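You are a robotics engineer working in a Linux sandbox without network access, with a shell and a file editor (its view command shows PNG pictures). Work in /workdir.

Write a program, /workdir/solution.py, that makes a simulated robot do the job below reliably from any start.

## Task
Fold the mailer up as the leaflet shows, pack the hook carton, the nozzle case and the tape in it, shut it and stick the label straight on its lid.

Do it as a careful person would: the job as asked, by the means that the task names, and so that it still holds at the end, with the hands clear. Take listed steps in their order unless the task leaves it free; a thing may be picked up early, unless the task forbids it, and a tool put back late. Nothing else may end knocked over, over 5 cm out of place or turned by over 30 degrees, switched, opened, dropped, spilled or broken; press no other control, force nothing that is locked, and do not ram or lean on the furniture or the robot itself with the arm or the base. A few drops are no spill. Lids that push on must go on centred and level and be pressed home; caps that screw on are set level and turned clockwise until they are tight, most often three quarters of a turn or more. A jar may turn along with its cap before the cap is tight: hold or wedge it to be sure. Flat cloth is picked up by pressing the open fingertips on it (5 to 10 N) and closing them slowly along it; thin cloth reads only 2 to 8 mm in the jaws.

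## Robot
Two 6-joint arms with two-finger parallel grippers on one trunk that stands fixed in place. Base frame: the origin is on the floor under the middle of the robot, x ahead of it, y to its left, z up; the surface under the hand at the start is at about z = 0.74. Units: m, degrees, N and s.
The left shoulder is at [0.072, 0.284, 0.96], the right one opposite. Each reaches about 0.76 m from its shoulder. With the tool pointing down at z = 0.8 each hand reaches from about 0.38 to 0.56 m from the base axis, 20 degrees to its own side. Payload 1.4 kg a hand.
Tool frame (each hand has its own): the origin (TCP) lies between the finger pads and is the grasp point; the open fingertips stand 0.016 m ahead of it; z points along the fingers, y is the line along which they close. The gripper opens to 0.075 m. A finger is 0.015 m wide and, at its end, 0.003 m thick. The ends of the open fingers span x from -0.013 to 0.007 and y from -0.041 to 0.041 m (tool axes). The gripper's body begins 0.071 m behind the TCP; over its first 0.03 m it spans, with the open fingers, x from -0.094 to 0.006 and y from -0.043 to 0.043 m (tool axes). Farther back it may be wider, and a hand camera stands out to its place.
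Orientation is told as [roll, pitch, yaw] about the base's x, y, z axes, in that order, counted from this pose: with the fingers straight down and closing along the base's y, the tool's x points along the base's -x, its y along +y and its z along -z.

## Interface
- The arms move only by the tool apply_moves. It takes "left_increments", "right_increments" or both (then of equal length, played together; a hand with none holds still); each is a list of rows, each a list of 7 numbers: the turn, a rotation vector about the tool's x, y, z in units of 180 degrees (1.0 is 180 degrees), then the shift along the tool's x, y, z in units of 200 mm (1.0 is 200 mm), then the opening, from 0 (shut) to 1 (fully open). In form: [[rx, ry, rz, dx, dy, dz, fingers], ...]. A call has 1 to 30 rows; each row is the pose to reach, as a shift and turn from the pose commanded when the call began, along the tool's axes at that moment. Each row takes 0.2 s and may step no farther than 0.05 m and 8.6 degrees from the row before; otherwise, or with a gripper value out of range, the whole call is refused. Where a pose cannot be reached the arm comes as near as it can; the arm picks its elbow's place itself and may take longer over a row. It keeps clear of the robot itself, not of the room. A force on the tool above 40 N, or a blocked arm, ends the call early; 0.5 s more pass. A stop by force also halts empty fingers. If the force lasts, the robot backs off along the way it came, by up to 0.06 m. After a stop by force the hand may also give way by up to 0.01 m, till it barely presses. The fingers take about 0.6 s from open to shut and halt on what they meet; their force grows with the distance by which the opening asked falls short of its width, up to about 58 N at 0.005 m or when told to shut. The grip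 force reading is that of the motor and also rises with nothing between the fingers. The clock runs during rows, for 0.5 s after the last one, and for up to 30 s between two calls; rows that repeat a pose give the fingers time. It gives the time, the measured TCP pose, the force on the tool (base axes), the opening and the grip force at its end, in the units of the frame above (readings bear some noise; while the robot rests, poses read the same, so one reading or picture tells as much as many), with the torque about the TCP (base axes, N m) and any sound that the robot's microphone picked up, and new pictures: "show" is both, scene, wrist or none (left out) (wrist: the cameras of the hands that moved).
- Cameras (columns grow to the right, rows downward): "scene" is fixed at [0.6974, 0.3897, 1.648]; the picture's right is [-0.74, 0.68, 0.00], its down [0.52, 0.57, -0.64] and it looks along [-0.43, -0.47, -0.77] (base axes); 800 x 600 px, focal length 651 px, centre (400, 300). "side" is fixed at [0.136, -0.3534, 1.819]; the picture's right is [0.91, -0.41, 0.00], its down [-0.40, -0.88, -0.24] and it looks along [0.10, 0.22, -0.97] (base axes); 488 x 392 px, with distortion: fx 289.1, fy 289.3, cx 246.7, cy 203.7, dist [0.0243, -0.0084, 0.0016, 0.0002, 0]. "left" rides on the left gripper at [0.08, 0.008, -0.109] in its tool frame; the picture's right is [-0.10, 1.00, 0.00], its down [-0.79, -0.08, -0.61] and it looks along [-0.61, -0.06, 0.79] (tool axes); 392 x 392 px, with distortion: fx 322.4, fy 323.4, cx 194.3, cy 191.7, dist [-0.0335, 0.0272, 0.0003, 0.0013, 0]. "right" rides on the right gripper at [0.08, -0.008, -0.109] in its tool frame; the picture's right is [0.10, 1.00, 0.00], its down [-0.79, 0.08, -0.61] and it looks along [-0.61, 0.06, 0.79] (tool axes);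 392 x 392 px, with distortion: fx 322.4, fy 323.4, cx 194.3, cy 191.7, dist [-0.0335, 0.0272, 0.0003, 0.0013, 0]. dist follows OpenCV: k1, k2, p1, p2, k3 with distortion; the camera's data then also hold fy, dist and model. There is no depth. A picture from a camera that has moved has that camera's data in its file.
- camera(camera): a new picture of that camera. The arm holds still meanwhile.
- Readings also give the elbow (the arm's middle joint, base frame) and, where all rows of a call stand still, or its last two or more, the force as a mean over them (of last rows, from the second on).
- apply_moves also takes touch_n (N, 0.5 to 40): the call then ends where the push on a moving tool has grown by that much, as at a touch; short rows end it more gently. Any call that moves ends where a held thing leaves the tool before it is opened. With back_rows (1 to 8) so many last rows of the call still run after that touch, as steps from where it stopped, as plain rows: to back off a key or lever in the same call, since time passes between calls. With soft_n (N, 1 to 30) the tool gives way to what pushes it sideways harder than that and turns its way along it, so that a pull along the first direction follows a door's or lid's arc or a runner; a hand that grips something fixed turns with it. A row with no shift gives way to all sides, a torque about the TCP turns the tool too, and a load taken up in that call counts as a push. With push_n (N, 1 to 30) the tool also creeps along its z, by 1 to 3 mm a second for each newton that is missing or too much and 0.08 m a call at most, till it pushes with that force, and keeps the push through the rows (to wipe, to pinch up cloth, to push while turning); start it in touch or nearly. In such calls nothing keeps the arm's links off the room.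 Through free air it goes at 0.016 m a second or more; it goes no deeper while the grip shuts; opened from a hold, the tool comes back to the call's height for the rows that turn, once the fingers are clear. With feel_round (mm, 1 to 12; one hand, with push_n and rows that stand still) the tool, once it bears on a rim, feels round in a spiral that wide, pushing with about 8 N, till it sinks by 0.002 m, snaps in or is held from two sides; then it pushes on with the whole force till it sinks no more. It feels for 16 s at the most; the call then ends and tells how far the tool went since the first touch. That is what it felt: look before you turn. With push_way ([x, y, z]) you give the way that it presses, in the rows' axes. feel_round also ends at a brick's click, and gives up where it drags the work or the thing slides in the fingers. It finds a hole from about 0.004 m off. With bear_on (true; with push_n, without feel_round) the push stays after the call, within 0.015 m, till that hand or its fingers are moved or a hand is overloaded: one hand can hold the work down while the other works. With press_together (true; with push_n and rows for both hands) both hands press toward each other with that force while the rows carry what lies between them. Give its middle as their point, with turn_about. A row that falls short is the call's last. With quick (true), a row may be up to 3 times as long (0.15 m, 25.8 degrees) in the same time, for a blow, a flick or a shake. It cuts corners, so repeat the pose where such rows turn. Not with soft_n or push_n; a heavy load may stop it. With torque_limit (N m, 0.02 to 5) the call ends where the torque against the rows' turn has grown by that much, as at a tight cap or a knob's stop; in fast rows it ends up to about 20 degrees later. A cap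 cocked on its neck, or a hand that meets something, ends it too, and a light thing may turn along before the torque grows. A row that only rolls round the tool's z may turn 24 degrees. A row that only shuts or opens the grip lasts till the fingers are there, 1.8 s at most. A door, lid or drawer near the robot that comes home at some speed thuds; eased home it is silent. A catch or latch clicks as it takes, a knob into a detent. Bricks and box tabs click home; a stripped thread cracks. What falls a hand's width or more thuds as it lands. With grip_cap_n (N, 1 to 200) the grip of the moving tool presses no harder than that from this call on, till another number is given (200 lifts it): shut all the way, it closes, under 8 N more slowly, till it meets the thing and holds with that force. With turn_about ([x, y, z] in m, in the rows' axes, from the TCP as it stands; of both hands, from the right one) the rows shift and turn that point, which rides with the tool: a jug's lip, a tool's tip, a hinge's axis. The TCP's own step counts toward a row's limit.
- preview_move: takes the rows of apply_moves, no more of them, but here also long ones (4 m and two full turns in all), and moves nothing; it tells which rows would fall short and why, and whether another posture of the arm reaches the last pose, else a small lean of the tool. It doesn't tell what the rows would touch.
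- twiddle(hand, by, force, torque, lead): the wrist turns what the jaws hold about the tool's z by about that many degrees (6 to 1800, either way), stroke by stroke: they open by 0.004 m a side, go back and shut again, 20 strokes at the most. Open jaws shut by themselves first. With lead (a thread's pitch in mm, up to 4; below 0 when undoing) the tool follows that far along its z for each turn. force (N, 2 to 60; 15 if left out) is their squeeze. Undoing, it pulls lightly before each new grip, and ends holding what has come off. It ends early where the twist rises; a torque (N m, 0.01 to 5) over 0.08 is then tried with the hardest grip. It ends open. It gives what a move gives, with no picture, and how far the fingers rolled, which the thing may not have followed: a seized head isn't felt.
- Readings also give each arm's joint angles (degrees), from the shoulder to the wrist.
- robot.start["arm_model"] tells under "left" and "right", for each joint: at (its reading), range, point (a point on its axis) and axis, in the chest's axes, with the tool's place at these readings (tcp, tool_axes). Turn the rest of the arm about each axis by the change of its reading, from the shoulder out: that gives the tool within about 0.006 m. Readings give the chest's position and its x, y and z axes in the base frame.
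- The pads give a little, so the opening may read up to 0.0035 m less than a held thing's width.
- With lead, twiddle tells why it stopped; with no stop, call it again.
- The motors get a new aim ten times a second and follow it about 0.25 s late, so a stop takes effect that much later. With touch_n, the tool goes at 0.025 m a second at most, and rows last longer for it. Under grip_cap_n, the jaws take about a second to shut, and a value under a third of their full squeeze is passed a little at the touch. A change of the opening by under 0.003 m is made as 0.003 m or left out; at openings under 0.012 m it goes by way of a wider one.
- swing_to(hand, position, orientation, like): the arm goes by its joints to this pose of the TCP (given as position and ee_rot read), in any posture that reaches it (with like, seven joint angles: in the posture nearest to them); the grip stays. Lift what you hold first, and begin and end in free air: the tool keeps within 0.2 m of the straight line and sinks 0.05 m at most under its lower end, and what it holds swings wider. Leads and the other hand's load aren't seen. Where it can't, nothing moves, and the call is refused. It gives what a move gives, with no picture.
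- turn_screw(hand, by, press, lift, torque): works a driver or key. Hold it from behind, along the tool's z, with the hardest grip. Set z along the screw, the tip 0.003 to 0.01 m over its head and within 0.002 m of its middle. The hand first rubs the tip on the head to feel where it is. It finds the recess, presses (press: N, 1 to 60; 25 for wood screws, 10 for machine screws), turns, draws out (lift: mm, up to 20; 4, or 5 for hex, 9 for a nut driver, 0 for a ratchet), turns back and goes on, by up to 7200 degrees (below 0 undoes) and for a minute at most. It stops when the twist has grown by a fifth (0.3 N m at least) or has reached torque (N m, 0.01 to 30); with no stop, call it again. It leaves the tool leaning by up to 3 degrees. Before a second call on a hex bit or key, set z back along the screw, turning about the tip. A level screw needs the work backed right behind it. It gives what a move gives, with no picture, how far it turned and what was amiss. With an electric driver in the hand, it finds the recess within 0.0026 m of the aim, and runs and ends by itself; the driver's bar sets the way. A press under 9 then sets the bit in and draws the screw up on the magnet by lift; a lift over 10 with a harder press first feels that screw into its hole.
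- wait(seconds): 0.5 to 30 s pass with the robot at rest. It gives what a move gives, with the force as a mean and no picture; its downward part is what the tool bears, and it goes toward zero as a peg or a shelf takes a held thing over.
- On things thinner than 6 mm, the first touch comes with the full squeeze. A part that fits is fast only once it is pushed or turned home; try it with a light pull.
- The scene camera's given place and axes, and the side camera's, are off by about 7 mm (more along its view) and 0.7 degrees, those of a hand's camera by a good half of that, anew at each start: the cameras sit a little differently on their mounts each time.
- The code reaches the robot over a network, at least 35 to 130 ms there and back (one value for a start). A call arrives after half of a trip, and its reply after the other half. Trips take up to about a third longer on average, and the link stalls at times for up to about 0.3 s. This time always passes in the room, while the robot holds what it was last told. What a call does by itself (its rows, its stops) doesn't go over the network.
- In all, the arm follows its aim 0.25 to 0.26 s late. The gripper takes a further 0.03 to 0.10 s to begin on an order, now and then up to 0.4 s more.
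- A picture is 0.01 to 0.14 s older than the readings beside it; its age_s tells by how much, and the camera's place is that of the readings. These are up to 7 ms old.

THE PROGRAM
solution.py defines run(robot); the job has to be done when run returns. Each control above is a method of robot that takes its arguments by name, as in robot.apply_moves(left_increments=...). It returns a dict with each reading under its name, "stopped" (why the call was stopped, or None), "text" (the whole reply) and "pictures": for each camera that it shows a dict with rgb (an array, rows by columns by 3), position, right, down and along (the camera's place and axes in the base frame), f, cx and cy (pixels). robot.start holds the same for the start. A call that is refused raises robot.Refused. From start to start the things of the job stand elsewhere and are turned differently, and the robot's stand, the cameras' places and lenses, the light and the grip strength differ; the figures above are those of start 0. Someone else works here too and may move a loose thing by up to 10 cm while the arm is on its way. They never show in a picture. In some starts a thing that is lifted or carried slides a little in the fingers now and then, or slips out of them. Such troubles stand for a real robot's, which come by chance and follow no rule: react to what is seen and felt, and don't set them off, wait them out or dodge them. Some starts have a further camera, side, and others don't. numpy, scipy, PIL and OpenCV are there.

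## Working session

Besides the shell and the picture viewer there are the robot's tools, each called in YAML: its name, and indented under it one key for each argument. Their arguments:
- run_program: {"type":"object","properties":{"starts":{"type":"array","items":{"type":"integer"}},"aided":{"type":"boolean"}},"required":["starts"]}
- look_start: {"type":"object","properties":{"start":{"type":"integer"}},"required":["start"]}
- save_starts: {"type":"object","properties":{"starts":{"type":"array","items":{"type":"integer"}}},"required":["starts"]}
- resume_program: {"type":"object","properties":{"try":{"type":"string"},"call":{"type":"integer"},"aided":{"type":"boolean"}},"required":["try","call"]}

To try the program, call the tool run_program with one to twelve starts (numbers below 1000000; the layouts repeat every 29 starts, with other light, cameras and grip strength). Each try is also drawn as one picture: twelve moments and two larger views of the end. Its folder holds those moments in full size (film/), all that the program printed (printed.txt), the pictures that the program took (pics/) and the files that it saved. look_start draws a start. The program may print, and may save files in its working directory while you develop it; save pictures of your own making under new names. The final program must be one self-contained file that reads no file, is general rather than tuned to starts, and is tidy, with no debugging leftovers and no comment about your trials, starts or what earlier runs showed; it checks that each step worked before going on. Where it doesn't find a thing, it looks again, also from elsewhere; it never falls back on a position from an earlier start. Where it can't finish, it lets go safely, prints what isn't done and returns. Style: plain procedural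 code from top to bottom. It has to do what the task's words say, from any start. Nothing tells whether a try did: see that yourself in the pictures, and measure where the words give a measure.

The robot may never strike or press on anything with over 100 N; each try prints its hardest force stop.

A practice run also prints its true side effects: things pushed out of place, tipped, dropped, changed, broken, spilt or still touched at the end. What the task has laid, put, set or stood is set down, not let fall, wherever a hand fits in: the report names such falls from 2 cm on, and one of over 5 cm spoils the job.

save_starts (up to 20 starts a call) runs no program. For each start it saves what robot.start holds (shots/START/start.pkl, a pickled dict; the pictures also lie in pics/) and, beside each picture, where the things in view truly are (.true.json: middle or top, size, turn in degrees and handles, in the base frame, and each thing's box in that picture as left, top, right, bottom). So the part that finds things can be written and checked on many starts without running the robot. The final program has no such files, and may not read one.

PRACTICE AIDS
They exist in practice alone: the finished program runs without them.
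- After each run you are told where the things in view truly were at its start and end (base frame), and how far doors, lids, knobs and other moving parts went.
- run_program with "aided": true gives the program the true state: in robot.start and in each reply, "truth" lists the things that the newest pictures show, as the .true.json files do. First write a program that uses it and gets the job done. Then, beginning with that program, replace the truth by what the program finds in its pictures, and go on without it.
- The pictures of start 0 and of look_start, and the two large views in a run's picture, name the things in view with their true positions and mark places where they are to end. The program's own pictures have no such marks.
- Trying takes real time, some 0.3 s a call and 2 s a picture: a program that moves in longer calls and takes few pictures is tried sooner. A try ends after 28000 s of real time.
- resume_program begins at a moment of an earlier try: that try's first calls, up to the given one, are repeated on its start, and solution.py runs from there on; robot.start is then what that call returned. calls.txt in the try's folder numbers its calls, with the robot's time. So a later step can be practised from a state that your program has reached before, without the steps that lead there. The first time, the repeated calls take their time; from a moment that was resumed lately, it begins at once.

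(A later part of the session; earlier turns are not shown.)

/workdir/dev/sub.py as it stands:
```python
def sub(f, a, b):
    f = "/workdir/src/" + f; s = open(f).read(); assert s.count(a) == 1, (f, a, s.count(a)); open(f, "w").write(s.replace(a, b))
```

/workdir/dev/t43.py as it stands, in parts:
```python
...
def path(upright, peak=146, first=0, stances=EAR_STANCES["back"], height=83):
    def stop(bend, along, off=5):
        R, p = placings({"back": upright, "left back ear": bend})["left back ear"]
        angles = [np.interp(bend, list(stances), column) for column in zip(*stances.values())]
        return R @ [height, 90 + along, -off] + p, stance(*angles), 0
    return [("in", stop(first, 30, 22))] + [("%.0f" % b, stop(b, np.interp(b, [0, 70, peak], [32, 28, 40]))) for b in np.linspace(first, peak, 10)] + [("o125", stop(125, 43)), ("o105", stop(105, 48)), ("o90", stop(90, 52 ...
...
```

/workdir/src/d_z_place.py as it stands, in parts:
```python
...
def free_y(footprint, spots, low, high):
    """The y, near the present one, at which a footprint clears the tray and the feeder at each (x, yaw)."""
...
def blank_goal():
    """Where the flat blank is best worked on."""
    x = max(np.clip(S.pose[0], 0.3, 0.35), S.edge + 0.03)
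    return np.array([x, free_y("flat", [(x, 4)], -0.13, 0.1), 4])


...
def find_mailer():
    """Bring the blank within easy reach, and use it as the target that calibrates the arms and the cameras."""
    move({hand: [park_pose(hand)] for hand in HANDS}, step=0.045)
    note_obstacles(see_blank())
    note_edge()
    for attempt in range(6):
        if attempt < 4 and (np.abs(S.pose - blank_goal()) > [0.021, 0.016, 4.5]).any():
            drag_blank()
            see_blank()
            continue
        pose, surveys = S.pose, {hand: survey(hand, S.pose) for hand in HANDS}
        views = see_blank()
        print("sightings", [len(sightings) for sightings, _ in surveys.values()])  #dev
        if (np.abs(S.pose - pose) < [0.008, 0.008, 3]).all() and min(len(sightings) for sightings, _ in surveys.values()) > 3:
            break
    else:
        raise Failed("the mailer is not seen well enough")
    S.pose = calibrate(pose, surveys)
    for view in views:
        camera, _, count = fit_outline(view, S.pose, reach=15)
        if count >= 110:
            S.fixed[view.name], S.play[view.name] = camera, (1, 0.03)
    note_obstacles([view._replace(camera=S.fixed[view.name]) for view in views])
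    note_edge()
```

```bash
cd /workdir && python3 - <<'E'
import sys; sys.path.insert(0,'dev')
from sub import sub
sub('d_z_place.py', '''free_y("flat", [(x, 4)], -0.13, 0.1), 4])''', '''free_y("flat", [(x, 3)], -0.13, 0.1), 3])''')
sub('d_z_place.py', '''[0.021, 0.016, 4.5]''', '''[0.021, 0.016, 5.5]''')
E
./rel.sh; rm -rf src_152; cp -r src src_152; wc -l solution.py; grep -c "#dev" solution.py
```

```text
2006 solution.py
0
```

run_program:
  starts: [174,175,176,177,178,179,180,181,182,183,184,185]

```text
start 174: the program ran to its end; ended at 894 s after 627 calls; force stops 0; side effects: none; picture: runs/152_start174/film.png
truly, at the start (base frame, m): mailer middle [0.306, -0.111, 0.741], turned -69.0 degrees; hook carton middle [0.336, -0.546, 0.752], turned 154.0 degrees; mailer inside top [0.31, -0.11, 0.743], turned -69.0 degrees; nozzle case middle [0.375, -0.477, 0.752], turned 144.0 degrees; tape middle [0.415, -0.407, 0.752], turned -30.0 degrees; label middle [0.34, 0.285, 0.815], turned -98.0 degrees; mailer left outer wall middle [0.26, 0.006, 0.741], turned to -0.0 degrees (shut 90.0, open 0.0); mailer left wall top middle [0.247, 0.04, 0.741], turned to 0.0 degrees (shut 90.0, open 0.0); mailer left back ear middle [0.344, 0.026, 0.741], turned to 0.0 degrees (shut 90.0, open 0.0); mailer left front ear middle [0.185, -0.036, 0.741], turned to -0.0 degrees (shut 90.0, open 0.0); mailer left inner wall middle [0.234, 0.073, 0.741], turned to 0.0 degrees (shut 90.0, open 0.0); mailer back wall middle [0.387, -0.08, 0.741], turned to -0.0 degrees (shut 90.0, open 0.0); mailer front wall middle [0.226, -0.142, 0.741], turned to 0.0 degrees (shut 90.0, open 0.0); mailer left lid wing middle [0.427, 0.05, 0.741], turned to 0.0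 degrees (shut 90.0, open 0.0); mailer lid middle [0.466, -0.049, 0.741], turned to -0.0 degrees (shut 90.0, open 0.0); mailer right front ear middle [0.268, -0.248, 0.741], turned to -0.0 degrees (shut 90.0, open 0.0)
truly, at the end (base frame, m): label middle [0.421, -0.104, 0.806], turned -106.0 degrees; label feeder middle [0.379, 0.28, 0.777], turned -99.0 degrees; order tray middle [0.375, -0.477, 0.746], turned 150.0 degrees; mailer right wall top middle [0.4, -0.172, 0.806], turned to 92.3 degrees (shut 90.0, open 0.0); mailer right outer wall middle [0.399, -0.176, 0.774], turned to 89.6 degrees (shut 90.0, open 0.0); mailer right lid wing middle [0.403, -0.165, 0.78], turned to 89.1 degrees (shut 90.0, open 0.0); mailer right inner wall middle [0.401, -0.169, 0.774], turned to 87.0 degrees (shut 90.0, open 0.0); mailer lid middle [0.426, -0.086, 0.804], turned to 91.4 degrees (shut 90.0, open 0.0); mailer front wall middle [0.374, -0.07, 0.774], turned to 89.3 degrees (shut 90.0, open 0.0); mailer back wall middle [0.477, -0.101, 0.774], turned to 91.1 degrees (shut 90.0, open 0.0); mailer left wall top middle [0.452, 0.0, 0.807], turned to 80.6 degrees (shut 90.0, open 0.0); mailer left lid wing middle [0.451, -0.007, 0.78], turned to 89.1 degrees (shut 90.0, open 0.0); mailer left outer wall middle [0.453, 0.004, 0.774], turned to 89.6 degrees (shut 90.0, open 0.0)
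truly, parts that move: mailer left outer wall turns from 90 (shut) to 0 (open) degrees: -0 at the start, -0 to 93.1 on the way, 89.6 at the end; mailer left wall top turns from 90 (shut) to 0 (open) degrees: 0 at the start, 0 to 98.6 on the way, 80.6 at the end; mailer left back ear turns from 90 (shut) to 0 (open) degrees: 0 at the start, -1.1 to 140.7 on the way, 89.5 at the end; mailer left front ear turns from 90 (shut) to 0 (open) degrees: -0 at the start, -0 to 144.2 on the way, 89.5 at the end; mailer left inner wall turns from 90 (shut) to 0 (open) degrees: 0 at the start, 0 to 110.9 on the way, 98.7 at the end; mailer back wall turns from 90 (shut) to 0 (open) degrees: -0 at the start, -0.1 to 139.6 on the way, 91.1 at the end; mailer front wall turns from 90 (shut) to 0 (open) degrees: 0 at the start, 0 to 115.2 on the way, 89.3 at the end; mailer left lid wing turns from 90 (shut) to 0 (open) degrees: 0 at the start, 0 to 158.2 on the way, 89.1 at the end
The mailer is folded, packed, shut and labelled.

start 175: the program ran to its end; ended at 938 s after 657 calls; force stops 0; side effects: none; picture: runs/152_start175/film.png
truly, at the start (base frame, m): mailer middle [0.438, -0.13, 0.741], turned -101.0 degrees; hook carton middle [0.455, -0.489, 0.752], turned 142.0 degrees; mailer inside top [0.441, -0.13, 0.743], turned -101.0 degrees; nozzle case middle [0.508, -0.429, 0.752], turned 132.0 degrees; tape middle [0.562, -0.37, 0.752], turned -42.0 degrees; label middle [0.423, 0.315, 0.815], turned -117.0 degrees; mailer left front ear middle [0.377, -0.001, 0.741], turned to -0.0 degrees (shut 90.0, open 0.0); mailer front wall middle [0.353, -0.113, 0.741], turned to 0.0 degrees (shut 90.0, open 0.0); mailer left outer wall middle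 [0.462, -0.006, 0.741], turned to -0.0 degrees (shut 90.0, open 0.0); mailer left wall top middle [0.469, 0.029, 0.741], turned to 0.0 degrees (shut 90.0, open 0.0); mailer left inner wall middle [0.476, 0.064, 0.741], turned to 0.0 degrees (shut 90.0, open 0.0); mailer right front ear middle [0.332, -0.224, 0.741], turned to -0.0 degrees (shut 90.0, open 0.0); mailer left back ear middle [0.543, -0.035, 0.741], turned to 0.0 degrees (shut 90.0, open 0.0); mailer right outer wall middle [0.413, -0.253, 0.741], turned to -0.0 degrees (shut 90.0, open 0.0); mailer back wall middle [0.523, -0.147, 0.741], turned to -0.0 degrees (shut 90.0, open 0.0); mailer right wall top middle [0.406, -0.288, 0.741], turned to 0.0 degrees (shut 90.0, open 0.0)
truly, at the end (base frame, m): label middle [0.413, -0.092, 0.806], turned -106.0 degrees; label feeder middle [0.457, 0.298, 0.777], turned -117.0 degrees; mailer right wall top middle [0.392, -0.165, 0.807], turned to 81.6 degrees (shut 90.0, open 0.0); mailer right outer wall middle [0.391, -0.168, 0.774], turned to 89.6 degrees (shut 90.0, open 0.0); mailer right inner wall middle [0.393, -0.161, 0.776], turned to 97.7 degrees (shut 90.0, open 0.0); mailer right lid wing middle [0.396, -0.158, 0.78], turned to 89.1 degrees (shut 90.0, open 0.0); order tray middle [0.508, -0.429, 0.746], turned 138.0 degrees; mailer lid middle [0.418, -0.078, 0.804], turned to 91.5 degrees (shut 90.0, open 0.0); mailer front wall middle [0.365, -0.063, 0.774], turned to 89.3 degrees (shut 90.0, open 0.0); mailer back wall middle [0.469, -0.093, 0.774], turned to 91.1 degrees (shut 90.0, open 0.0); mailer left wall top middle [0.443, 0.008, 0.807], turned to 81.8 degrees (shut 90.0, open 0.0); mailer left outer wall middle [0.444, 0.012, 0.774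], turned to 89.6 degrees (shut 90.0, open 0.0); mailer left lid wing middle [0.442, 0.001, 0.78], turned to 89.1 degrees (shut 90.0, open 0.0)
truly, parts that move: mailer left front ear turns from 90 (shut) to 0 (open) degrees: -0 at the start, -0 to 138.4 on the way, 89.5 at the end; mailer front wall turns from 90 (shut) to 0 (open) degrees: 0 at the start, 0 to 114.2 on the way, 89.3 at the end; mailer left outer wall turns from 90 (shut) to 0 (open) degrees: -0 at the start, -0 to 92.6 on the way, 89.6 at the end; mailer left wall top turns from 90 (shut) to 0 (open) degrees: 0 at the start, 0 to 99.1 on the way, 81.8 at the end; mailer left inner wall turns from 90 (shut) to 0 (open) degrees: 0 at the start, 0 to 109 on the way, 97.5 at the end; mailer right front ear turns from 90 (shut) to 0 (open) degrees: -0 at the start, -0 to 142.2 on the way, 89.5 at the end; mailer left back ear turns from 90 (shut) to 0 (open) degrees: 0 at the start, -1.1 to 135.4 on the way, 89.5 at the end; mailer right outer wall turns from 90 (shut) to 0 (open) degrees: -0 at the start, -0 to 91.5 on the way, 89.6 at the end
The mailer is folded, packed, shut and labelled.

start 176: the program ran to its end; ended at 857 s after 625 calls; force stops 0; side effects: none; picture: runs/152_start176/film.png
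truly, at the start (base frame, m): mailer middle [0.318, -0.106, 0.741], turned -92.0 degrees; hook carton middle [0.529, -0.416, 0.752], turned -64.0 degrees; mailer inside top [0.322, -0.106, 0.743], turned -92.0 degrees; nozzle case middle [0.455, -0.446, 0.752], turned -74.0 degrees; tape middle [0.381, -0.476, 0.752], turned 112.0 degrees; label middle [0.363, 0.265, 0.815], turned -107.0 degrees; mailer left front ear middle [0.237, 0.011, 0.741], turned to -0.0 degrees (shut 90.0, open 0.0); mailer left outer wall middle [0.322, 0.02, 0.741], turned to -0.0 degrees (shut 90.0, open 0.0); mailer left wall top middle [0.324, 0.056, 0.741], turned to 0.0 degrees (shut 90.0, open 0.0); mailer front wall middle [0.232, -0.103, 0.741], turned to 0.0 degrees (shut 90.0, open 0.0); mailer left inner wall middle [0.325, 0.091, 0.741], turned to 0.0 degrees (shut 90.0, open 0.0); mailer left back ear middle [0.407, 0.004, 0.741], turned to 0.0 degrees (shut 90.0, open 0.0); mailer back wall middle [0.404, -0.109, 0.741], turned to -0.0 degrees (shut 90.0, open 0.0); mailer right inner wall middle [0.311, -0.303, 0.741], turned to 0.0 degrees (shut 90.0, open 0.0); mailer right wall top middle [0.312, -0.268, 0.741], turned to 0.0 degrees (shut 90.0, open 0.0); mailer right outer wall middle [0.313, -0.232, 0.741], turned to -0.0 degrees (shut 90.0, open 0.0)
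truly, at the end (base frame, m): label middle [0.411, -0.1, 0.806], turned -106.0 degrees; label feeder middle [0.401, 0.254, 0.777], turned -108.0 degrees; mailer right wall top middle [0.391, -0.169, 0.807], turned to 81.5 degrees (shut 90.0, open 0.0); order tray middle [0.455, -0.446, 0.746], turned -68.0 degrees; mailer right outer wall middle [0.391, -0.172, 0.774], turned to 89.6 degrees (shut 90.0, open 0.0); mailer right inner wall middle [0.393, -0.165, 0.776], turned to 97.8 degrees (shut 90.0, open 0.0); mailer right lid wing middle [0.395, -0.162, 0.78], turned to 89.1 degrees (shut 90.0, open 0.0); mailer lid middle [0.417, -0.082, 0.804], turned to 91.4 degrees (shut 90.0, open 0.0); mailer front wall middle [0.364, -0.067, 0.774], turned to 89.3 degrees (shut 90.0, open 0.0); mailer back wall middle [0.468, -0.097, 0.774], turned to 91.1 degrees (shut 90.0, open 0.0); mailer left wall top middle [0.441, 0.004, 0.807], turned to 80.9 degrees (shut 90.0, open 0.0); mailer left outer wall middle [0.442, 0.008, 0.774], turned to 89.6 degrees (shut 90.0, open 0.0)
truly, parts that move: mailer left front ear turns from 90 (shut) to 0 (open) degrees: -0 at the start, -0 to 140.5 on the way, 89.5 at the end; mailer left outer wall turns from 90 (shut) to 0 (open) degrees: -0 at the start, -0 to 93 on the way, 89.6 at the end; mailer left wall top turns from 90 (shut) to 0 (open) degrees: 0 at the start, 0 to 98.9 on the way, 80.9 at the end; mailer front wall turns from 90 (shut) to 0 (open) degrees: 0 at the start, 0 to 115.4 on the way, 89.3 at the end; mailer left inner wall turns from 90 (shut) to 0 (open) degrees: 0 at the start, 0 to 108.9 on the way, 98.4 at the end; mailer left back ear turns from 90 (shut) to 0 (open) degrees: 0 at the start, -1.1 to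 134.9 on the way, 89.5 at the end; mailer back wall turns from 90 (shut) to 0 (open) degrees: -0 at the start, -0.1 to 139.4 on the way, 91.1 at the end; mailer right inner wall turns from 90 (shut) to 0 (open) degrees: 0 at the start, -0.1 to 111.3 on the way, 97.8 at the end
The mailer is folded, packed, shut and labelled.

start 177: the program ran to its end; ended at 497 s after 362 calls; force stops 0; side effects: none; picture: runs/152_start177/film.png
truly, at the start (base frame, m): mailer middle [0.383, 0.001, 0.741], turned -93.0 degrees; hook carton middle [0.496, -0.47, 0.752], turned -171.0 degrees; mailer inside top [0.387, 0.001, 0.743], turned -93.0 degrees; nozzle case middle [0.489, -0.391, 0.752], turned 179.0 degrees; tape middle [0.483, -0.311, 0.752], turned 5.0 degrees; label middle [0.387, 0.372, 0.815], turned -120.0 degrees; label feeder middle [0.419, 0.353, 0.777], turned -120.0 degrees; mailer left inner wall middle [0.392, 0.198, 0.741], turned to 0.0 degrees (shut 90.0, open 0.0); mailer left wall top middle [0.39, 0.162, 0.741], turned to 0.0 degrees (shut 90.0, open 0.0); mailer left front ear middle [0.303, 0.118, 0.741], turned to -0.0 degrees (shut 90.0, open 0.0); order tray middle [0.489, -0.391, 0.746], turned -175.0 degrees; mailer left outer wall middle [0.388, 0.127, 0.741], turned to -0.0 degrees (shut 90.0, open 0.0); mailer right inner wall middle [0.374, -0.196, 0.741], turned to 0.0 degrees (shut 90.0, open 0.0); mailer left back ear middle [0.473, 0.11, 0.741], turned to 0.0 degrees (shut 90.0, open 0.0)
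truly, at the end (base frame, m): mailer middle [0.402, -0.08, 0.741], turned -86.0 degrees; hook carton middle [0.496, -0.47, 0.752], turned -171.0 degrees; nozzle case middle [0.489, -0.391, 0.752], turned 179.0 degrees; tape middle [0.483, -0.311, 0.752], turned 5.0 degrees; label middle [0.387, 0.372, 0.815], turned -120.0 degrees; label feeder middle [0.419, 0.353, 0.777], turned -120.0 degrees; mailer right lid wing middle [0.468, -0.181, 0.859], turned to -14.8 degrees (shut 90.0, open 0.0); mailer right wall top middle [0.408, -0.17, 0.807], turned to 77.5 degrees (shut 90.0, open 0.0); mailer right front ear middle [0.373, -0.172, 0.776], turned to 89.8 degrees (shut 90.0, open 0.0); order tray middle [0.489, -0.391, 0.746], turned -175.0 degrees; mailer right outer wall middle [0.408, -0.173, 0.774], turned to 89.7 degrees (shut 90.0, open 0.0); mailer right inner wall middle [0.407, -0.166, 0.776], turned to 101.7 degrees (shut 90.0, open 0.0); mailer right back ear middle [0.437, -0.168, 0.772], turned to 89.5 degrees (shut 90.0, open 0.0); mailer tuck flap middle [0.457, -0.077, 0.94], turned to -0.0 degrees (shut 90.0, open 0.0); mailer left inner wall middle [0.391, 0.098, 0.801], turned to 1.9 degrees (shut 90.0, open 0.0); mailer front wall middle [0.344, -0.084, 0.773], turned to 82.3 degrees (shut 90.0, open 0.0)
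truly, parts that move: mailer left inner wall turns from 90 (shut) to 0 (open) degrees: 0 at the start, 0 to 14.2 on the way, 1.9 at the end; mailer left wall top turns from 90 (shut) to 0 (open) degrees: 0 at the start, 0 to 18.2 on the way, 5.5 at the end; mailer left front ear turns from 90 (shut) to 0 (open) degrees: -0 at the start, -0 to 141.1 on the way, 81.8 at the end; mailer left outer wall turns from 90 (shut) to 0 (open) degrees: -0 at the start, -0 to 92.4 on the way, 32.1 at the end; mailer right inner wall turns from 90 (shut) to 0 (open) degrees: 0 at the start, 0 to 109.2 on the way, 101.7 at the end; mailer left back ear turns from 90 (shut) to 0 (open) degrees: 0 at the start, -1.2 to 134.3 on the way, 85 at the end; mailer right wall top turns from 90 (shut) to 0 (open) degrees: 0 at the start, 0 to 78.5 on the way, 77.5 at the end; mailer right outer wall turns from 90 (shut) to 0 (open) degrees: -0 at the start, -0 to 91.9 on the way, 89.7 at the end
Stopped: the right side wall does not lock. Not done: locking the side walls, packing, folding the flap and the wings, shutting the lid, labelling.

start 178: the program ran to its end; ended at 810 s after 618 calls; force stops 1, the hardest at 44 N; side effects: none; picture: runs/152_start178/film.png
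truly, at the start (base frame, m): mailer middle [0.266, -0.078, 0.741], turned -96.0 degrees; hook carton middle [0.383, -0.309, 0.752], turned -15.0 degrees; mailer inside top [0.27, -0.079, 0.743], turned -96.0 degrees; nozzle case middle [0.358, -0.384, 0.752], turned -25.0 degrees; tape middle [0.332, -0.46, 0.752], turned 161.0 degrees; label middle [0.286, 0.363, 0.815], turned -79.0 degrees; mailer left outer wall middle [0.279, 0.047, 0.741], turned to -0.0 degrees (shut 90.0, open 0.0); mailer left back ear middle [0.362, 0.027, 0.741], turned to 0.0 degrees (shut 90.0, open 0.0); mailer left wall top middle [0.282, 0.083, 0.741], turned to 0.0 degrees (shut 90.0, open 0.0); mailer left front ear middle [0.193, 0.043, 0.741], turned to -0.0 degrees (shut 90.0, open 0.0); mailer back wall middle [0.352, -0.087, 0.741], turned to -0.0 degrees (shut 90.0, open 0.0); mailer front wall middle [0.18, -0.07, 0.741], turned to 0.0 degrees (shut 90.0, open 0.0); mailer left inner wall middle [0.286, 0.118, 0.741], turned to 0.0 degrees (shut 90.0, open 0.0); mailer left lid wing middle [0.447, 0.011, 0.741], turned to 0.0 degrees (shut 90.0, open 0.0); mailer lid middle [0.437, -0.095, 0.741], turned to -0.0 degrees (shut 90.0, open 0.0); mailer right outer wall middle [0.254, -0.204, 0.741], turned to -0.0 degrees (shut 90.0, open 0.0)
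truly, at the end (base frame, m): label middle [0.3, 0.344, 0.815], turned -15.0 degrees; label feeder middle [0.323, 0.37, 0.777], turned -79.0 degrees; order tray middle [0.358, -0.384, 0.746], turned -19.0 degrees; mailer right wall top middle [0.393, -0.106, 0.806], turned to 92.9 degrees (shut 90.0, open 0.0); mailer right outer wall middle [0.392, -0.109, 0.774], turned to 89.6 degrees (shut 90.0, open 0.0); mailer right inner wall middle [0.394, -0.102, 0.774], turned to 86.4 degrees (shut 90.0, open 0.0); mailer left wall top middle [0.444, 0.067, 0.807], turned to 81.3 degrees (shut 90.0, open 0.0); mailer left outer wall middle [0.445, 0.07, 0.774], turned to 89.6 degrees (shut 90.0, open 0.0); mailer lid middle [0.419, -0.019, 0.804], turned to 91.3 degrees (shut 90.0, open 0.0); mailer front wall middle [0.367, -0.004, 0.774], turned to 89.2 degrees (shut 90.0, open 0.0)
truly, parts that move: mailer left outer wall turns from 90 (shut) to 0 (open) degrees: -0 at the start, -0 to 92.6 on the way, 89.6 at the end; mailer left back ear turns from 90 (shut) to 0 (open) degrees: 0 at the start, -1.3 to 141.1 on the way, 89.5 at the end; mailer left wall top turns from 90 (shut) to 0 (open) degrees: 0 at the start, 0 to 99.2 on the way, 81.3 at the end; mailer left front ear turns from 90 (shut) to 0 (open) degrees: -0 at the start, -0 to 141.3 on the way, 89.5 at the end; mailer back wall turns from 90 (shut) to 0 (open) degrees: -0 at the start, -0 to 139.5 on the way, 91.2 at the end; mailer front wall turns from 90 (shut) to 0 (open) degrees: 0 at the start, -0.3 to 113.5 on the way, 89.2 at the end; mailer left inner wall turns from 90 (shut) to 0 (open) degrees: 0 at the start, 0 to 109.4 on the way, 98 at the end; mailer left lid wing turns from 90 (shut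) to 0 (open) degrees: 0 at the start, 0 to 156.9 on the way, 89.1 at the end
Stopped: the label is out of reach. Not done: labelling.

start 179: the program ran to its end; ended at 884 s after 663 calls; force stops 0; side effects: none; picture: runs/152_start179/film.png
truly, at the start (base frame, m): mailer middle [0.355, 0.024, 0.741], turned -77.0 degrees; hook carton middle [0.449, -0.279, 0.752], turned -16.0 degrees; mailer inside top [0.359, 0.025, 0.743], turned -77.0 degrees; nozzle case middle [0.422, -0.354, 0.752], turned -26.0 degrees; tape middle [0.394, -0.429, 0.752], turned 160.0 degrees; label middle [0.369, 0.402, 0.815], turned -99.0 degrees; mailer front wall middle [0.271, 0.005, 0.741], turned to 0.0 degrees (shut 90.0, open 0.0); mailer left front ear middle [0.246, 0.116, 0.741], turned to -0.0 degrees (shut 90.0, open 0.0); order tray middle [0.422, -0.354, 0.746], turned -20.0 degrees; mailer left outer wall middle [0.326, 0.147, 0.741], turned to -0.0 degrees (shut 90.0, open 0.0); mailer right front ear middle [0.298, -0.106, 0.741], turned to -0.0 degrees (shut 90.0, open 0.0); mailer right inner wall middle [0.4, -0.167, 0.741], turned to 0.0 degrees (shut 90.0, open 0.0); mailer left wall top middle [0.318, 0.182, 0.741], turned to 0.0 degrees (shut 90.0, open 0.0); mailer right wall top middle [0.392, -0.133, 0.741], turned to 0.0 degrees (shut 90.0, open 0.0); mailer back wall middle [0.439, 0.044, 0.741], turned to -0.0 degrees (shut 90.0, open 0.0); mailer right outer wall middle [0.384, -0.098, 0.741], turned to -0.0 degrees (shut 90.0, open 0.0)
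truly, at the end (base frame, m): label middle [0.408, -0.036, 0.806], turned -106.0 degrees; label feeder middle [0.408, 0.397, 0.777], turned -100.0 degrees; order tray middle [0.422, -0.354, 0.746], turned -20.0 degrees; mailer right wall top middle [0.39, -0.107, 0.806], turned to 90.7 degrees (shut 90.0, open 0.0); mailer right outer wall middle [0.389, -0.11, 0.774], turned to 89.6 degrees (shut 90.0, open 0.0); mailer right inner wall middle [0.391, -0.103, 0.774], turned to 88.7 degrees (shut 90.0, open 0.0); mailer left wall top middle [0.44, 0.067, 0.807], turned to 81.5 degrees (shut 90.0, open 0.0); mailer left outer wall middle [0.441, 0.07, 0.774], turned to 89.6 degrees (shut 90.0, open 0.0); mailer left lid wing middle [0.439, 0.059, 0.78], turned to 89.1 degrees (shut 90.0, open 0.0); mailer lid middle [0.415, -0.02, 0.804], turned to 91.5 degrees (shut 90.0, open 0.0); mailer front wall middle [0.363, -0.005, 0.774], turned to 89.3 degrees (shut 90.0, open 0.0); mailer back wall middle [0.466, -0.035, 0.774], turned to 91.1 degrees (shut 90.0, open 0.0)
truly, parts that move: mailer front wall turns from 90 (shut) to 0 (open) degrees: 0 at the start, -0.3 to 113 on the way, 89.3 at the end; mailer left front ear turns from 90 (shut) to 0 (open) degrees: -0 at the start, -0 to 140.7 on the way, 89.5 at the end; mailer left outer wall turns from 90 (shut) to 0 (open) degrees: -0 at the start, -0 to 92.5 on the way, 89.6 at the end; mailer right front ear turns from 90 (shut) to 0 (open) degrees: -0 at the start, -0 to 138.9 on the way, 89.5 at the end; mailer right inner wall turns from 90 (shut) to 0 (open) degrees: 0 at the start, -0.1 to 106.7 on the way, 88.7 at the end; mailer left wall top turns from 90 (shut) to 0 (open) degrees: 0 at the start,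 0 to 99.1 on the way, 81.5 at the end; mailer right wall top turns from 90 (shut) to 0 (open) degrees: 0 at the start, -0.1 to 99.1 on the way, 90.7 at the end; mailer back wall turns from 90 (shut) to 0 (open) degrees: -0 at the start, -0 to 138.7 on the way, 91.1 at the end
The mailer is folded, packed, shut and labelled.

start 180: the program ran to its end; ended at 584 s after 436 calls; force stops 0; side effects: none; picture: runs/152_start180/film.png
truly, at the start (base frame, m): mailer middle [0.318, 0.0, 0.741], turned -71.0 degrees; hook carton middle [0.46, -0.349, 0.752], turned -102.0 degrees; mailer inside top [0.321, 0.002, 0.743], turned -71.0 degrees; nozzle case middle [0.383, -0.327, 0.752], turned -112.0 degrees; tape middle [0.306, -0.305, 0.752], turned 74.0 degrees; label middle [0.386, 0.368, 0.815], turned -116.0 degrees; mailer front wall middle [0.236, -0.028, 0.741], turned to 0.0 degrees (shut 90.0, open 0.0); mailer left outer wall middle [0.276, 0.119, 0.741], turned to -0.0 degrees (shut 90.0, open 0.0); mailer left front ear middle [0.2, 0.08, 0.741], turned to -0.0 degrees (shut 90.0, open 0.0); order tray middle [0.383, -0.327, 0.746], turned -106.0 degrees; mailer left wall top middle [0.264, 0.153, 0.741], turned to 0.0 degrees (shut 90.0, open 0.0); mailer right inner wall middle [0.383, -0.186, 0.741], turned to 0.0 degrees (shut 90.0, open 0.0); mailer back wall middle [0.399, 0.029, 0.741], turned to -0.0 degrees (shut 90.0, open 0.0); mailer left back ear middle [0.36, 0.136, 0.741], turned to 0.0 degrees (shut 90.0, open 0.0); mailer right front ear middle [0.275, -0.135, 0.741], turned to -0.0 degrees (shut 90.0, open 0.0); mailer right wall top middle [0.371, -0.152, 0.741], turned to 0.0 degrees (shut 90.0, open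 0.0)
truly, at the end (base frame, m): mailer middle [0.438, 0.187, 0.796], turned -99.0 degrees; hook carton middle [0.426, 0.012, 0.764], turned -22.0 degrees; mailer inside top [0.44, 0.187, 0.793], turned -99.0 degrees; nozzle case middle [0.383, -0.327, 0.752], turned -112.0 degrees; tape middle [0.306, -0.305, 0.752], turned 74.0 degrees; label middle [0.386, 0.368, 0.815], turned -116.0 degrees; label feeder middle [0.42, 0.352, 0.777], turned -116.0 degrees; order tray middle [0.383, -0.327, 0.746], turned -106.0 degrees; mailer left outer wall middle [0.485, 0.274, 0.796], turned to 89.7 degrees (shut 90.0, open 0.0); mailer left inner wall middle [0.486, 0.267, 0.796], turned to 99.2 degrees (shut 90.0, open 0.0); mailer front wall middle [0.47, 0.182, 0.85], turned to 91.1 degrees (shut 90.0, open 0.0); mailer left wall top middle [0.517, 0.266, 0.796], turned to 80.0 degrees (shut 90.0, open 0.0); mailer right inner wall middle [0.458, 0.096, 0.798], turned to 96.4 degrees (shut 90.0, open 0.0); mailer left lid wing middle [0.571, 0.272, 0.742], turned to 0.6 degrees (shut 90.0, open 0.0); mailer right outer wall middle [0.456, 0.089, 0.798], turned to 89.6 degrees (shut 90.0, open 0.0); mailer lid middle [0.554, 0.168, 0.743], turned to -0.6 degrees (shut 90.0, open 0.0)
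truly, parts that move: mailer front wall turns from 90 (shut) to 0 (open) degrees: 0 at the start, -0.3 to 110 on the way, 91.1 at the end; mailer left outer wall turns from 90 (shut) to 0 (open) degrees: -0 at the start, -0 to 90.9 on the way, 89.7 at the end; mailer left front ear turns from 90 (shut) to 0 (open) degrees: -0 at the start, -0 to 140.6 on the way, 89.5 at the end; mailer left wall top turns from 90 (shut) to 0 (open) degrees: 0 at the start, 0 to 98.8 on the way, 80 at the end; mailer right inner wall turns from 90 (shut) to 0 (open) degrees: 0 at the start, -0.1 to 110.2 on the way, 96.4 at the end; mailer back wall turns from 90 (shut) to 0 (open) degrees: -0 at the start, -0 to 137.2 on the way, 90.2 at the end; mailer left back ear turns from 90 (shut) to 0 (open) degrees: 0 at the start, -1.2 to 135.1 on the way, 89.5 at the end; mailer right front ear turns from 90 (shut) to 0 (open) degrees: -0 at the start, -0 to 137.4 on the way, 89.5 at the end
Stopped: the mailer is not seen as it should be. Not done: packing, folding the flap and the wings, shutting the lid, labelling.

start 181: the program ran to its end; ended at 49 s after 38 calls; force stops 0; side effects: none; picture: runs/152_start181/film.png
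truly, at the start (base frame, m): mailer middle [0.407, -0.069, 0.741], turned -59.0 degrees; hook carton middle [0.518, -0.391, 0.752], turned 102.0 degrees; mailer inside top [0.411, -0.067, 0.743], turned -59.0 degrees; nozzle case middle [0.597, -0.38, 0.752], turned 92.0 degrees; tape middle [0.676, -0.368, 0.752], turned -82.0 degrees; label middle [0.419, 0.359, 0.815], turned -86.0 degrees; mailer left wall top middle [0.323, 0.069, 0.741], turned to 0.0 degrees (shut 90.0, open 0.0); mailer left inner wall middle [0.304, 0.099, 0.741], turned to 0.0 degrees (shut 90.0, open 0.0); mailer left front ear middle [0.275, -0.016, 0.741], turned to -0.0 degrees (shut 90.0, open 0.0); mailer left outer wall middle [0.342, 0.039, 0.741], turned to -0.0 degrees (shut 90.0, open 0.0); mailer left back ear middle [0.421, 0.073, 0.741], turned to 0.0 degrees (shut 90.0, open 0.0); mailer front wall middle [0.334, -0.114, 0.741], turned to 0.0 degrees (shut 90.0, open 0.0); mailer back wall middle [0.481, -0.024, 0.741], turned to -0.0 degrees (shut 90.0, open 0.0); mailer left lid wing middle [0.498, 0.111, 0.741], turned to 0.0 degrees (shut 90.0, open 0.0); mailer lid middle [0.554, 0.02, 0.741], turned to -0.0 degrees (shut 90.0, open 0.0); mailer right front ear middle [0.394, -0.21, 0.741], turned to -0.0 degrees (shut 90.0, open 0.0)
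truly, at the end (base frame, m): mailer middle [0.389, -0.071, 0.742], turned -70.0 degrees; hook carton middle [0.518, -0.391, 0.752], turned 102.0 degrees; mailer inside top [0.393, -0.07, 0.743], turned -70.0 degrees; nozzle case middle [0.597, -0.38, 0.752], turned 92.0 degrees; tape middle [0.676, -0.368, 0.752], turned -82.0 degrees; label middle [0.419, 0.359, 0.815], turned -86.0 degrees; label feeder middle [0.457, 0.362, 0.777], turned -86.0 degrees; mailer right front ear middle [0.349, -0.208, 0.742], turned to 0.0 degrees (shut 90.0, open 0.0); mailer right inner wall middle [0.457, -0.256, 0.742], turned to 0.0 degrees (shut 90.0, open 0.0); mailer right wall top middle [0.445, -0.223, 0.741], turned to 0.0 degrees (shut 90.0, open 0.0); mailer right outer wall middle [0.433, -0.189, 0.741], turned to 0.0 degrees (shut 90.0, open 0.0); mailer left inner wall middle [0.321, 0.114, 0.742], turned to 0.0 degrees (shut 90.0, open 0.0); mailer front wall middle [0.308, -0.101, 0.742], turned to 0.0 degrees (shut 90.0, open 0.0); mailer left wall top middle [0.333, 0.081, 0.742], turned to 0.1 degrees (shut 90.0, open 0.0); order tray middle [0.597, -0.38, 0.746], turned 98.0 degrees; mailer right back ear middle [0.508, -0.149, 0.742], turned to 0.0 degrees (shut 90.0, open 0.0)
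truly, parts that move: mailer left wall top turns from 90 (shut) to 0 (open) degrees: 0 at the start, 0 to 0.1 on the way, 0.1 at the end; mailer left inner wall turns from 90 (shut) to 0 (open) degrees: 0 at the start, 0 to 0 on the way, 0 at the end; mailer left front ear turns from 90 (shut) to 0 (open) degrees: -0 at the start, -0 to -0 on the way, 0 at the end; mailer left outer wall turns from 90 (shut) to 0 (open) degrees: -0 at the start, -0 to -0 on the way, -0 at the end; mailer left back ear turns from 90 (shut) to 0 (open) degrees: 0 at the start, 0 to 0 on the way, 0 at the end; mailer front wall turns from 90 (shut) to 0 (open) degrees: 0 at the start, 0 to 0 on the way, 0 at the end; mailer back wall turns from 90 (shut) to 0 (open) degrees: -0 at the start, -0 to -0 on the way, -0 at the end; mailer left lid wing turns from 90 (shut) to 0 (open) degrees: 0 at the start, 0 to 0 on the way, 0 at the end
Stopped: there is no table under the hand. Not done: finding the mailer, raising the front and back wall, folding the ears in, locking the side walls, packing, folding the flap and the wings, shutting the lid, labelling.

start 182: the program ran to its end; ended at 912 s after 674 calls; force stops 0; side effects: none; picture: runs/152_start182/film.png
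truly, at the start (base frame, m): mailer middle [0.373, -0.129, 0.741], turned -108.0 degrees; hook carton middle [0.551, -0.491, 0.752], turned -124.0 degrees; mailer inside top [0.377, -0.13, 0.743], turned -108.0 degrees; nozzle case middle [0.487, -0.443, 0.752], turned -134.0 degrees; tape middle [0.424, -0.394, 0.752], turned 52.0 degrees; label middle [0.407, 0.303, 0.815], turned -76.0 degrees; mailer left front ear middle [0.326, 0.005, 0.741], turned to -0.0 degrees (shut 90.0, open 0.0); mailer front wall middle [0.291, -0.103, 0.741], turned to 0.0 degrees (shut 90.0, open 0.0); mailer left outer wall middle [0.411, -0.009, 0.741], turned to -0.0 degrees (shut 90.0, open 0.0); mailer left wall top middle [0.422, 0.026, 0.741], turned to 0.0 degrees (shut 90.0, open 0.0); mailer left inner wall middle [0.432, 0.059, 0.741], turned to 0.0 degrees (shut 90.0, open 0.0); mailer right inner wall middle [0.313, -0.317, 0.741], turned to 0.0 degrees (shut 90.0, open 0.0); mailer right wall top middle [0.324, -0.283, 0.741], turned to 0.0 degrees (shut 90.0, open 0.0); mailer right front ear middle [0.257, -0.212, 0.741], turned to -0.0 degrees (shut 90.0, open 0.0); mailer left back ear middle [0.488, -0.046, 0.741], turned to 0.0 degrees (shut 90.0, open 0.0); mailer right outer wall middle [0.335, -0.249, 0.741], turned to -0.0 degrees (shut 90.0, open 0.0)
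truly, at the end (base frame, m): label middle [0.412, -0.104, 0.806], turned -107.0 degrees; label feeder middle [0.445, 0.312, 0.777], turned -76.0 degrees; mailer right wall top middle [0.39, -0.173, 0.807], turned to 81.9 degrees (shut 90.0, open 0.0); mailer right outer wall middle [0.389, -0.176, 0.774], turned to 89.6 degrees (shut 90.0, open 0.0); mailer right inner wall middle [0.391, -0.17, 0.775], turned to 97.4 degrees (shut 90.0, open 0.0); mailer right lid wing middle [0.393, -0.166, 0.78], turned to 89.1 degrees (shut 90.0, open 0.0); order tray middle [0.487, -0.443, 0.746], turned -128.0 degrees; mailer lid middle [0.416, -0.087, 0.804], turned to 91.5 degrees (shut 90.0, open 0.0); mailer front wall middle [0.364, -0.071, 0.774], turned to 89.3 degrees (shut 90.0, open 0.0); mailer back wall middle [0.467, -0.103, 0.774], turned to 91.1 degrees (shut 90.0, open 0.0); mailer left wall top middle [0.442, -0.001, 0.807], turned to 80.3 degrees (shut 90.0, open 0.0); mailer left outer wall middle [0.443, 0.002, 0.774], turned to 89.7 degrees (shut 90.0, open 0.0)
truly, parts that move: mailer left front ear turns from 90 (shut) to 0 (open) degrees: -0 at the start, -0 to 140.3 on the way, 89.5 at the end; mailer front wall turns from 90 (shut) to 0 (open) degrees: 0 at the start, -0.1 to 113.2 on the way, 89.3 at the end; mailer left outer wall turns from 90 (shut) to 0 (open) degrees: -0 at the start, -0 to 91.7 on the way, 89.7 at the end; mailer left wall top turns from 90 (shut) to 0 (open) degrees: 0 at the start, 0 to 98.9 on the way, 80.3 at the end; mailer left inner wall turns from 90 (shut) to 0 (open) degrees: 0 at the start, 0 to 109.5 on the way, 99 at the end; mailer right inner wall turns from 90 (shut) to 0 (open) degrees: 0 at the start,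 -0.1 to 110.8 on the way, 97.4 at the end; mailer right wall top turns from 90 (shut) to 0 (open) degrees: 0 at the start, 0 to 94 on the way, 81.9 at the end; mailer right front ear turns from 90 (shut) to 0 (open) degrees: -0 at the start, -0 to 139.6 on the way, 89.5 at the end
The mailer is folded, packed, shut and labelled.

start 183: the program ran to its end; ended at 896 s after 672 calls; force stops 0; side effects: none; picture: runs/152_start183/film.png
truly, at the start (base frame, m): mailer middle [0.456, -0.051, 0.741], turned -86.0 degrees; hook carton middle [0.54, -0.325, 0.752], turned 17.0 degrees; mailer inside top [0.46, -0.05, 0.743], turned -86.0 degrees; nozzle case middle [0.559, -0.403, 0.752], turned 7.0 degrees; tape middle [0.578, -0.481, 0.752], turned -167.0 degrees; label middle [0.523, 0.37, 0.815], turned -92.0 degrees; mailer left front ear middle [0.363, 0.056, 0.741], turned to -0.0 degrees (shut 90.0, open 0.0); mailer front wall middle [0.37, -0.057, 0.741], turned to 0.0 degrees (shut 90.0, open 0.0); mailer left outer wall middle [0.447, 0.075, 0.741], turned to -0.0 degrees (shut 90.0, open 0.0); mailer left wall top middle [0.444, 0.111, 0.741], turned to 0.0 degrees (shut 90.0, open 0.0); mailer left inner wall middle [0.441, 0.146, 0.741], turned to 0.0 degrees (shut 90.0, open 0.0); mailer right front ear middle [0.38, -0.171, 0.741], turned to -0.0 degrees (shut 90.0, open 0.0); mailer left back ear middle [0.532, 0.069, 0.741], turned to 0.0 degrees (shut 90.0, open 0.0); mailer back wall middle [0.543, -0.044, 0.741], turned to -0.0 degrees (shut 90.0, open 0.0); mailer right outer wall middle [0.466, -0.176, 0.741], turned to -0.0 degrees (shut 90.0, open 0.0); mailer right wall top middle [0.469, -0.212, 0.741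], turned to 0.0 degrees (shut 90.0, open 0.0)
truly, at the end (base frame, m): label middle [0.41, -0.044, 0.806], turned -105.0 degrees; mailer right outer wall middle [0.391, -0.119, 0.774], turned to 89.6 degrees (shut 90.0, open 0.0); label feeder middle [0.562, 0.369, 0.777], turned -92.0 degrees; order tray middle [0.559, -0.403, 0.746], turned 13.0 degrees; mailer left wall top middle [0.437, 0.059, 0.807], turned to 81.1 degrees (shut 90.0, open 0.0); mailer left outer wall middle [0.438, 0.062, 0.774], turned to 89.6 degrees (shut 90.0, open 0.0); mailer lid middle [0.415, -0.028, 0.804], turned to 91.4 degrees (shut 90.0, open 0.0); mailer front wall middle [0.362, -0.014, 0.774], turned to 89.3 degrees (shut 90.0, open 0.0)
truly, parts that move: mailer left front ear turns from 90 (shut) to 0 (open) degrees: -0 at the start, -0 to 138.6 on the way, 89.5 at the end; mailer front wall turns from 90 (shut) to 0 (open) degrees: 0 at the start, -0.3 to 114.2 on the way, 89.3 at the end; mailer left outer wall turns from 90 (shut) to 0 (open) degrees: -0 at the start, -0 to 90.4 on the way, 89.6 at the end; mailer left wall top turns from 90 (shut) to 0 (open) degrees: 0 at the start, 0 to 99 on the way, 81.1 at the end; mailer left inner wall turns from 90 (shut) to 0 (open) degrees: 0 at the start, 0 to 111.3 on the way, 98.2 at the end; mailer right front ear turns from 90 (shut) to 0 (open) degrees: -0 at the start, -0 to 142.1 on the way, 89.5 at the end; mailer left back ear turns from 90 (shut) to 0 (open) degrees: 0 at the start, 0 to 133 on the way, 89.5 at the end; mailer back wall turns from 90 (shut) to 0 (open) degrees: -0 at the start, -0.1 to 138.5 on the way, 91.1 at the end
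The mailer is folded, packed, shut and labelled.

start 184: the program ran to its end; ended at 256 s after 210 calls; force stops 0; side effects: none; picture: runs/152_start184/film.png
truly, at the start (base frame, m): mailer middle [0.43, -0.177, 0.741], turned -101.0 degrees; hook carton middle [0.544, -0.429, 0.752], turned 69.0 degrees; mailer inside top [0.433, -0.178, 0.743], turned -101.0 degrees; nozzle case middle [0.616, -0.463, 0.752], turned 59.0 degrees; tape middle [0.688, -0.497, 0.752], turned -115.0 degrees; label middle [0.461, 0.259, 0.815], turned -101.0 degrees; mailer left front ear middle [0.369, -0.049, 0.741], turned to -0.0 degrees (shut 90.0, open 0.0); mailer front wall middle [0.345, -0.16, 0.741], turned to 0.0 degrees (shut 90.0, open 0.0); mailer left outer wall middle [0.455, -0.054, 0.741], turned to -0.0 degrees (shut 90.0, open 0.0); mailer left wall top middle [0.462, -0.019, 0.741], turned to 0.0 degrees (shut 90.0, open 0.0); mailer left inner wall middle [0.469, 0.016, 0.741], turned to 0.0 degrees (shut 90.0, open 0.0); mailer right front ear middle [0.324, -0.272, 0.741], turned to -0.0 degrees (shut 90.0, open 0.0); mailer left back ear middle [0.536, -0.082, 0.741], turned to 0.0 degrees (shut 90.0, open 0.0); mailer back wall middle [0.515, -0.194, 0.741], turned to -0.0 degrees (shut 90.0, open 0.0); mailer right outer wall middle [0.405, -0.301, 0.741], turned to -0.0 degrees (shut 90.0, open 0.0); mailer right inner wall middle [0.391, -0.37, 0.741], turned to 0.0 degrees (shut 90.0, open 0.0)
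truly, at the end (base frame, m): mailer middle [0.36, -0.136, 0.742], turned -91.0 degrees; hook carton middle [0.544, -0.43, 0.752], turned 69.0 degrees; mailer inside top [0.364, -0.136, 0.743], turned -91.0 degrees; nozzle case middle [0.616, -0.464, 0.752], turned 59.0 degrees; tape middle [0.689, -0.498, 0.752], turned -115.0 degrees; label middle [0.461, 0.259, 0.815], turned -101.0 degrees; mailer right inner wall middle [0.357, -0.333, 0.742], turned to -0.0 degrees (shut 90.0, open 0.0); mailer right wall top middle [0.357, -0.297, 0.742], turned to 0.0 degrees (shut 90.0, open 0.0); mailer right front ear middle [0.273, -0.248, 0.742], turned to 0.0 degrees (shut 90.0, open 0.0); mailer right outer wall middle [0.358, -0.262, 0.742], turned to 0.0 degrees (shut 90.0, open 0.0); mailer right back ear middle [0.443, -0.251, 0.742], turned to 0.0 degrees (shut 90.0, open 0.0); label feeder middle [0.498, 0.252, 0.777], turned -101.0 degrees; mailer front wall middle [0.274, -0.134, 0.742], turned to 0.0 degrees (shut 90.0, open 0.0); mailer right lid wing middle [0.53, -0.244, 0.742], turned to 0.0 degrees (shut 90.0, open 0.0); mailer back wall middle [0.447, -0.137, 0.742], turned to -0.0 degrees (shut 90.0, open 0.0); mailer left inner wall middle [0.363, 0.061, 0.742], turned to 0.1 degrees (shut 90.0, open 0.0)
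truly, parts that move: mailer left front ear turns from 90 (shut) to 0 (open) degrees: -0 at the start, -0 to -0 on the way, 0 at the end; mailer front wall turns from 90 (shut) to 0 (open) degrees: 0 at the start, 0 to 0 on the way, 0 at the end; mailer left outer wall turns from 90 (shut) to 0 (open) degrees: -0 at the start, -0 to -0 on the way, -0 at the end; mailer left wall top turns from 90 (shut) to 0 (open) degrees: 0 at the start, -0.1 to 0.2 on the way, 0.2 at the end; mailer left inner wall turns from 90 (shut) to 0 (open) degrees: 0 at the start, 0 to 0.1 on the way, 0.1 at the end; mailer right front ear turns from 90 (shut) to 0 (open) degrees: -0 at the start, -0 to -0 on the way, 0 at the end; mailer left back ear turns from 90 (shut) to 0 (open) degrees: 0 at the start, 0 to 0 on the way, 0 at the end; mailer back wall turns from 90 (shut) to 0 (open) degrees: -0 at the start, -0 to -0 on the way, -0 at the end
Stopped: the mailer is not seen well enough. Not done: finding the mailer, raising the front and back wall, folding the ears in, locking the side walls, packing, folding the flap and the wings, shutting the lid, labelling.

start 185: the program ran to its end; ended at 931 s after 683 calls; force stops 0; side effects: none; picture: runs/152_start185/film.png
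truly, at the start (base frame, m): mailer middle [0.293, 0.022, 0.741], turned -94.0 degrees; hook carton middle [0.491, -0.251, 0.752], turned -42.0 degrees; mailer inside top [0.297, 0.022, 0.743], turned -94.0 degrees; nozzle case middle [0.433, -0.307, 0.752], turned -52.0 degrees; tape middle [0.376, -0.363, 0.752], turned 134.0 degrees; label middle [0.305, 0.425, 0.815], turned -92.0 degrees; mailer front wall middle [0.207, 0.029, 0.741], turned to 0.0 degrees (shut 90.0, open 0.0); mailer right inner wall middle [0.278, -0.174, 0.741], turned to 0.0 degrees (shut 90.0, open 0.0); mailer right wall top middle [0.281, -0.139, 0.741], turned to 0.0 degrees (shut 90.0, open 0.0); mailer back wall middle [0.38, 0.016, 0.741], turned to -0.0 degrees (shut 90.0, open 0.0); mailer right front ear middle [0.2, -0.085, 0.741], turned to -0.0 degrees (shut 90.0, open 0.0); mailer right outer wall middle [0.283, -0.103, 0.741], turned to -0.0 degrees (shut 90.0, open 0.0); mailer left front ear middle [0.217, 0.142, 0.741], turned to -0.0 degrees (shut 90.0, open 0.0); mailer left outer wall middle [0.303, 0.148, 0.741], turned to -0.0 degrees (shut 90.0, open 0.0); order tray middle [0.433, -0.307, 0.746], turned -46.0 degrees; mailer right back ear middle [0.369, -0.098, 0.741], turned to 0.0 degrees (shut 90.0, open 0.0)
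truly, at the end (base frame, m): label middle [0.408, -0.021, 0.806], turned -102.0 degrees; label feeder middle [0.344, 0.425, 0.777], turned -92.0 degrees; order tray middle [0.433, -0.307, 0.746], turned -46.0 degrees; mailer right wall top middle [0.394, -0.094, 0.807], turned to 77.6 degrees (shut 90.0, open 0.0); mailer right outer wall middle [0.393, -0.097, 0.774], turned to 89.7 degrees (shut 90.0, open 0.0); mailer right inner wall middle [0.395, -0.091, 0.776], turned to 101.6 degrees (shut 90.0, open 0.0); mailer left wall top middle [0.432, 0.082, 0.807], turned to 82.1 degrees (shut 90.0, open 0.0); mailer left outer wall middle [0.433, 0.085, 0.774], turned to 89.6 degrees (shut 90.0, open 0.0); mailer lid middle [0.413, -0.006, 0.804], turned to 91.4 degrees (shut 90.0, open 0.0); mailer front wall middle [0.36, 0.005, 0.774], turned to 89.3 degrees (shut 90.0, open 0.0)
truly, parts that move: mailer front wall turns from 90 (shut) to 0 (open) degrees: 0 at the start, -0.4 to 112.2 on the way, 89.3 at the end; mailer right inner wall turns from 90 (shut) to 0 (open) degrees: 0 at the start, 0 to 111.6 on the way, 101.6 at the end; mailer right wall top turns from 90 (shut) to 0 (open) degrees: 0 at the start, 0 to 80.6 on the way, 77.6 at the end; mailer back wall turns from 90 (shut) to 0 (open) degrees: -0 at the start, -0 to 140 on the way, 91.1 at the end; mailer right front ear turns from 90 (shut) to 0 (open) degrees: -0 at the start, -0 to 138 on the way, 89.5 at the end; mailer right outer wall turns from 90 (shut) to 0 (open) degrees: -0 at the start, -0 to 91.7 on the way, 89.7 at the end; mailer left front ear turns from 90 (shut) to 0 (open) degrees: -0 at the start, -0 to 143 on the way, 89.5 at the end; mailer left outer wall turns from 90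 (shut) to 0 (open) degrees: -0 at the start, -0 to 92.3 on the way, 89.6 at the end
The mailer is folded, packed, shut and labelled.
```

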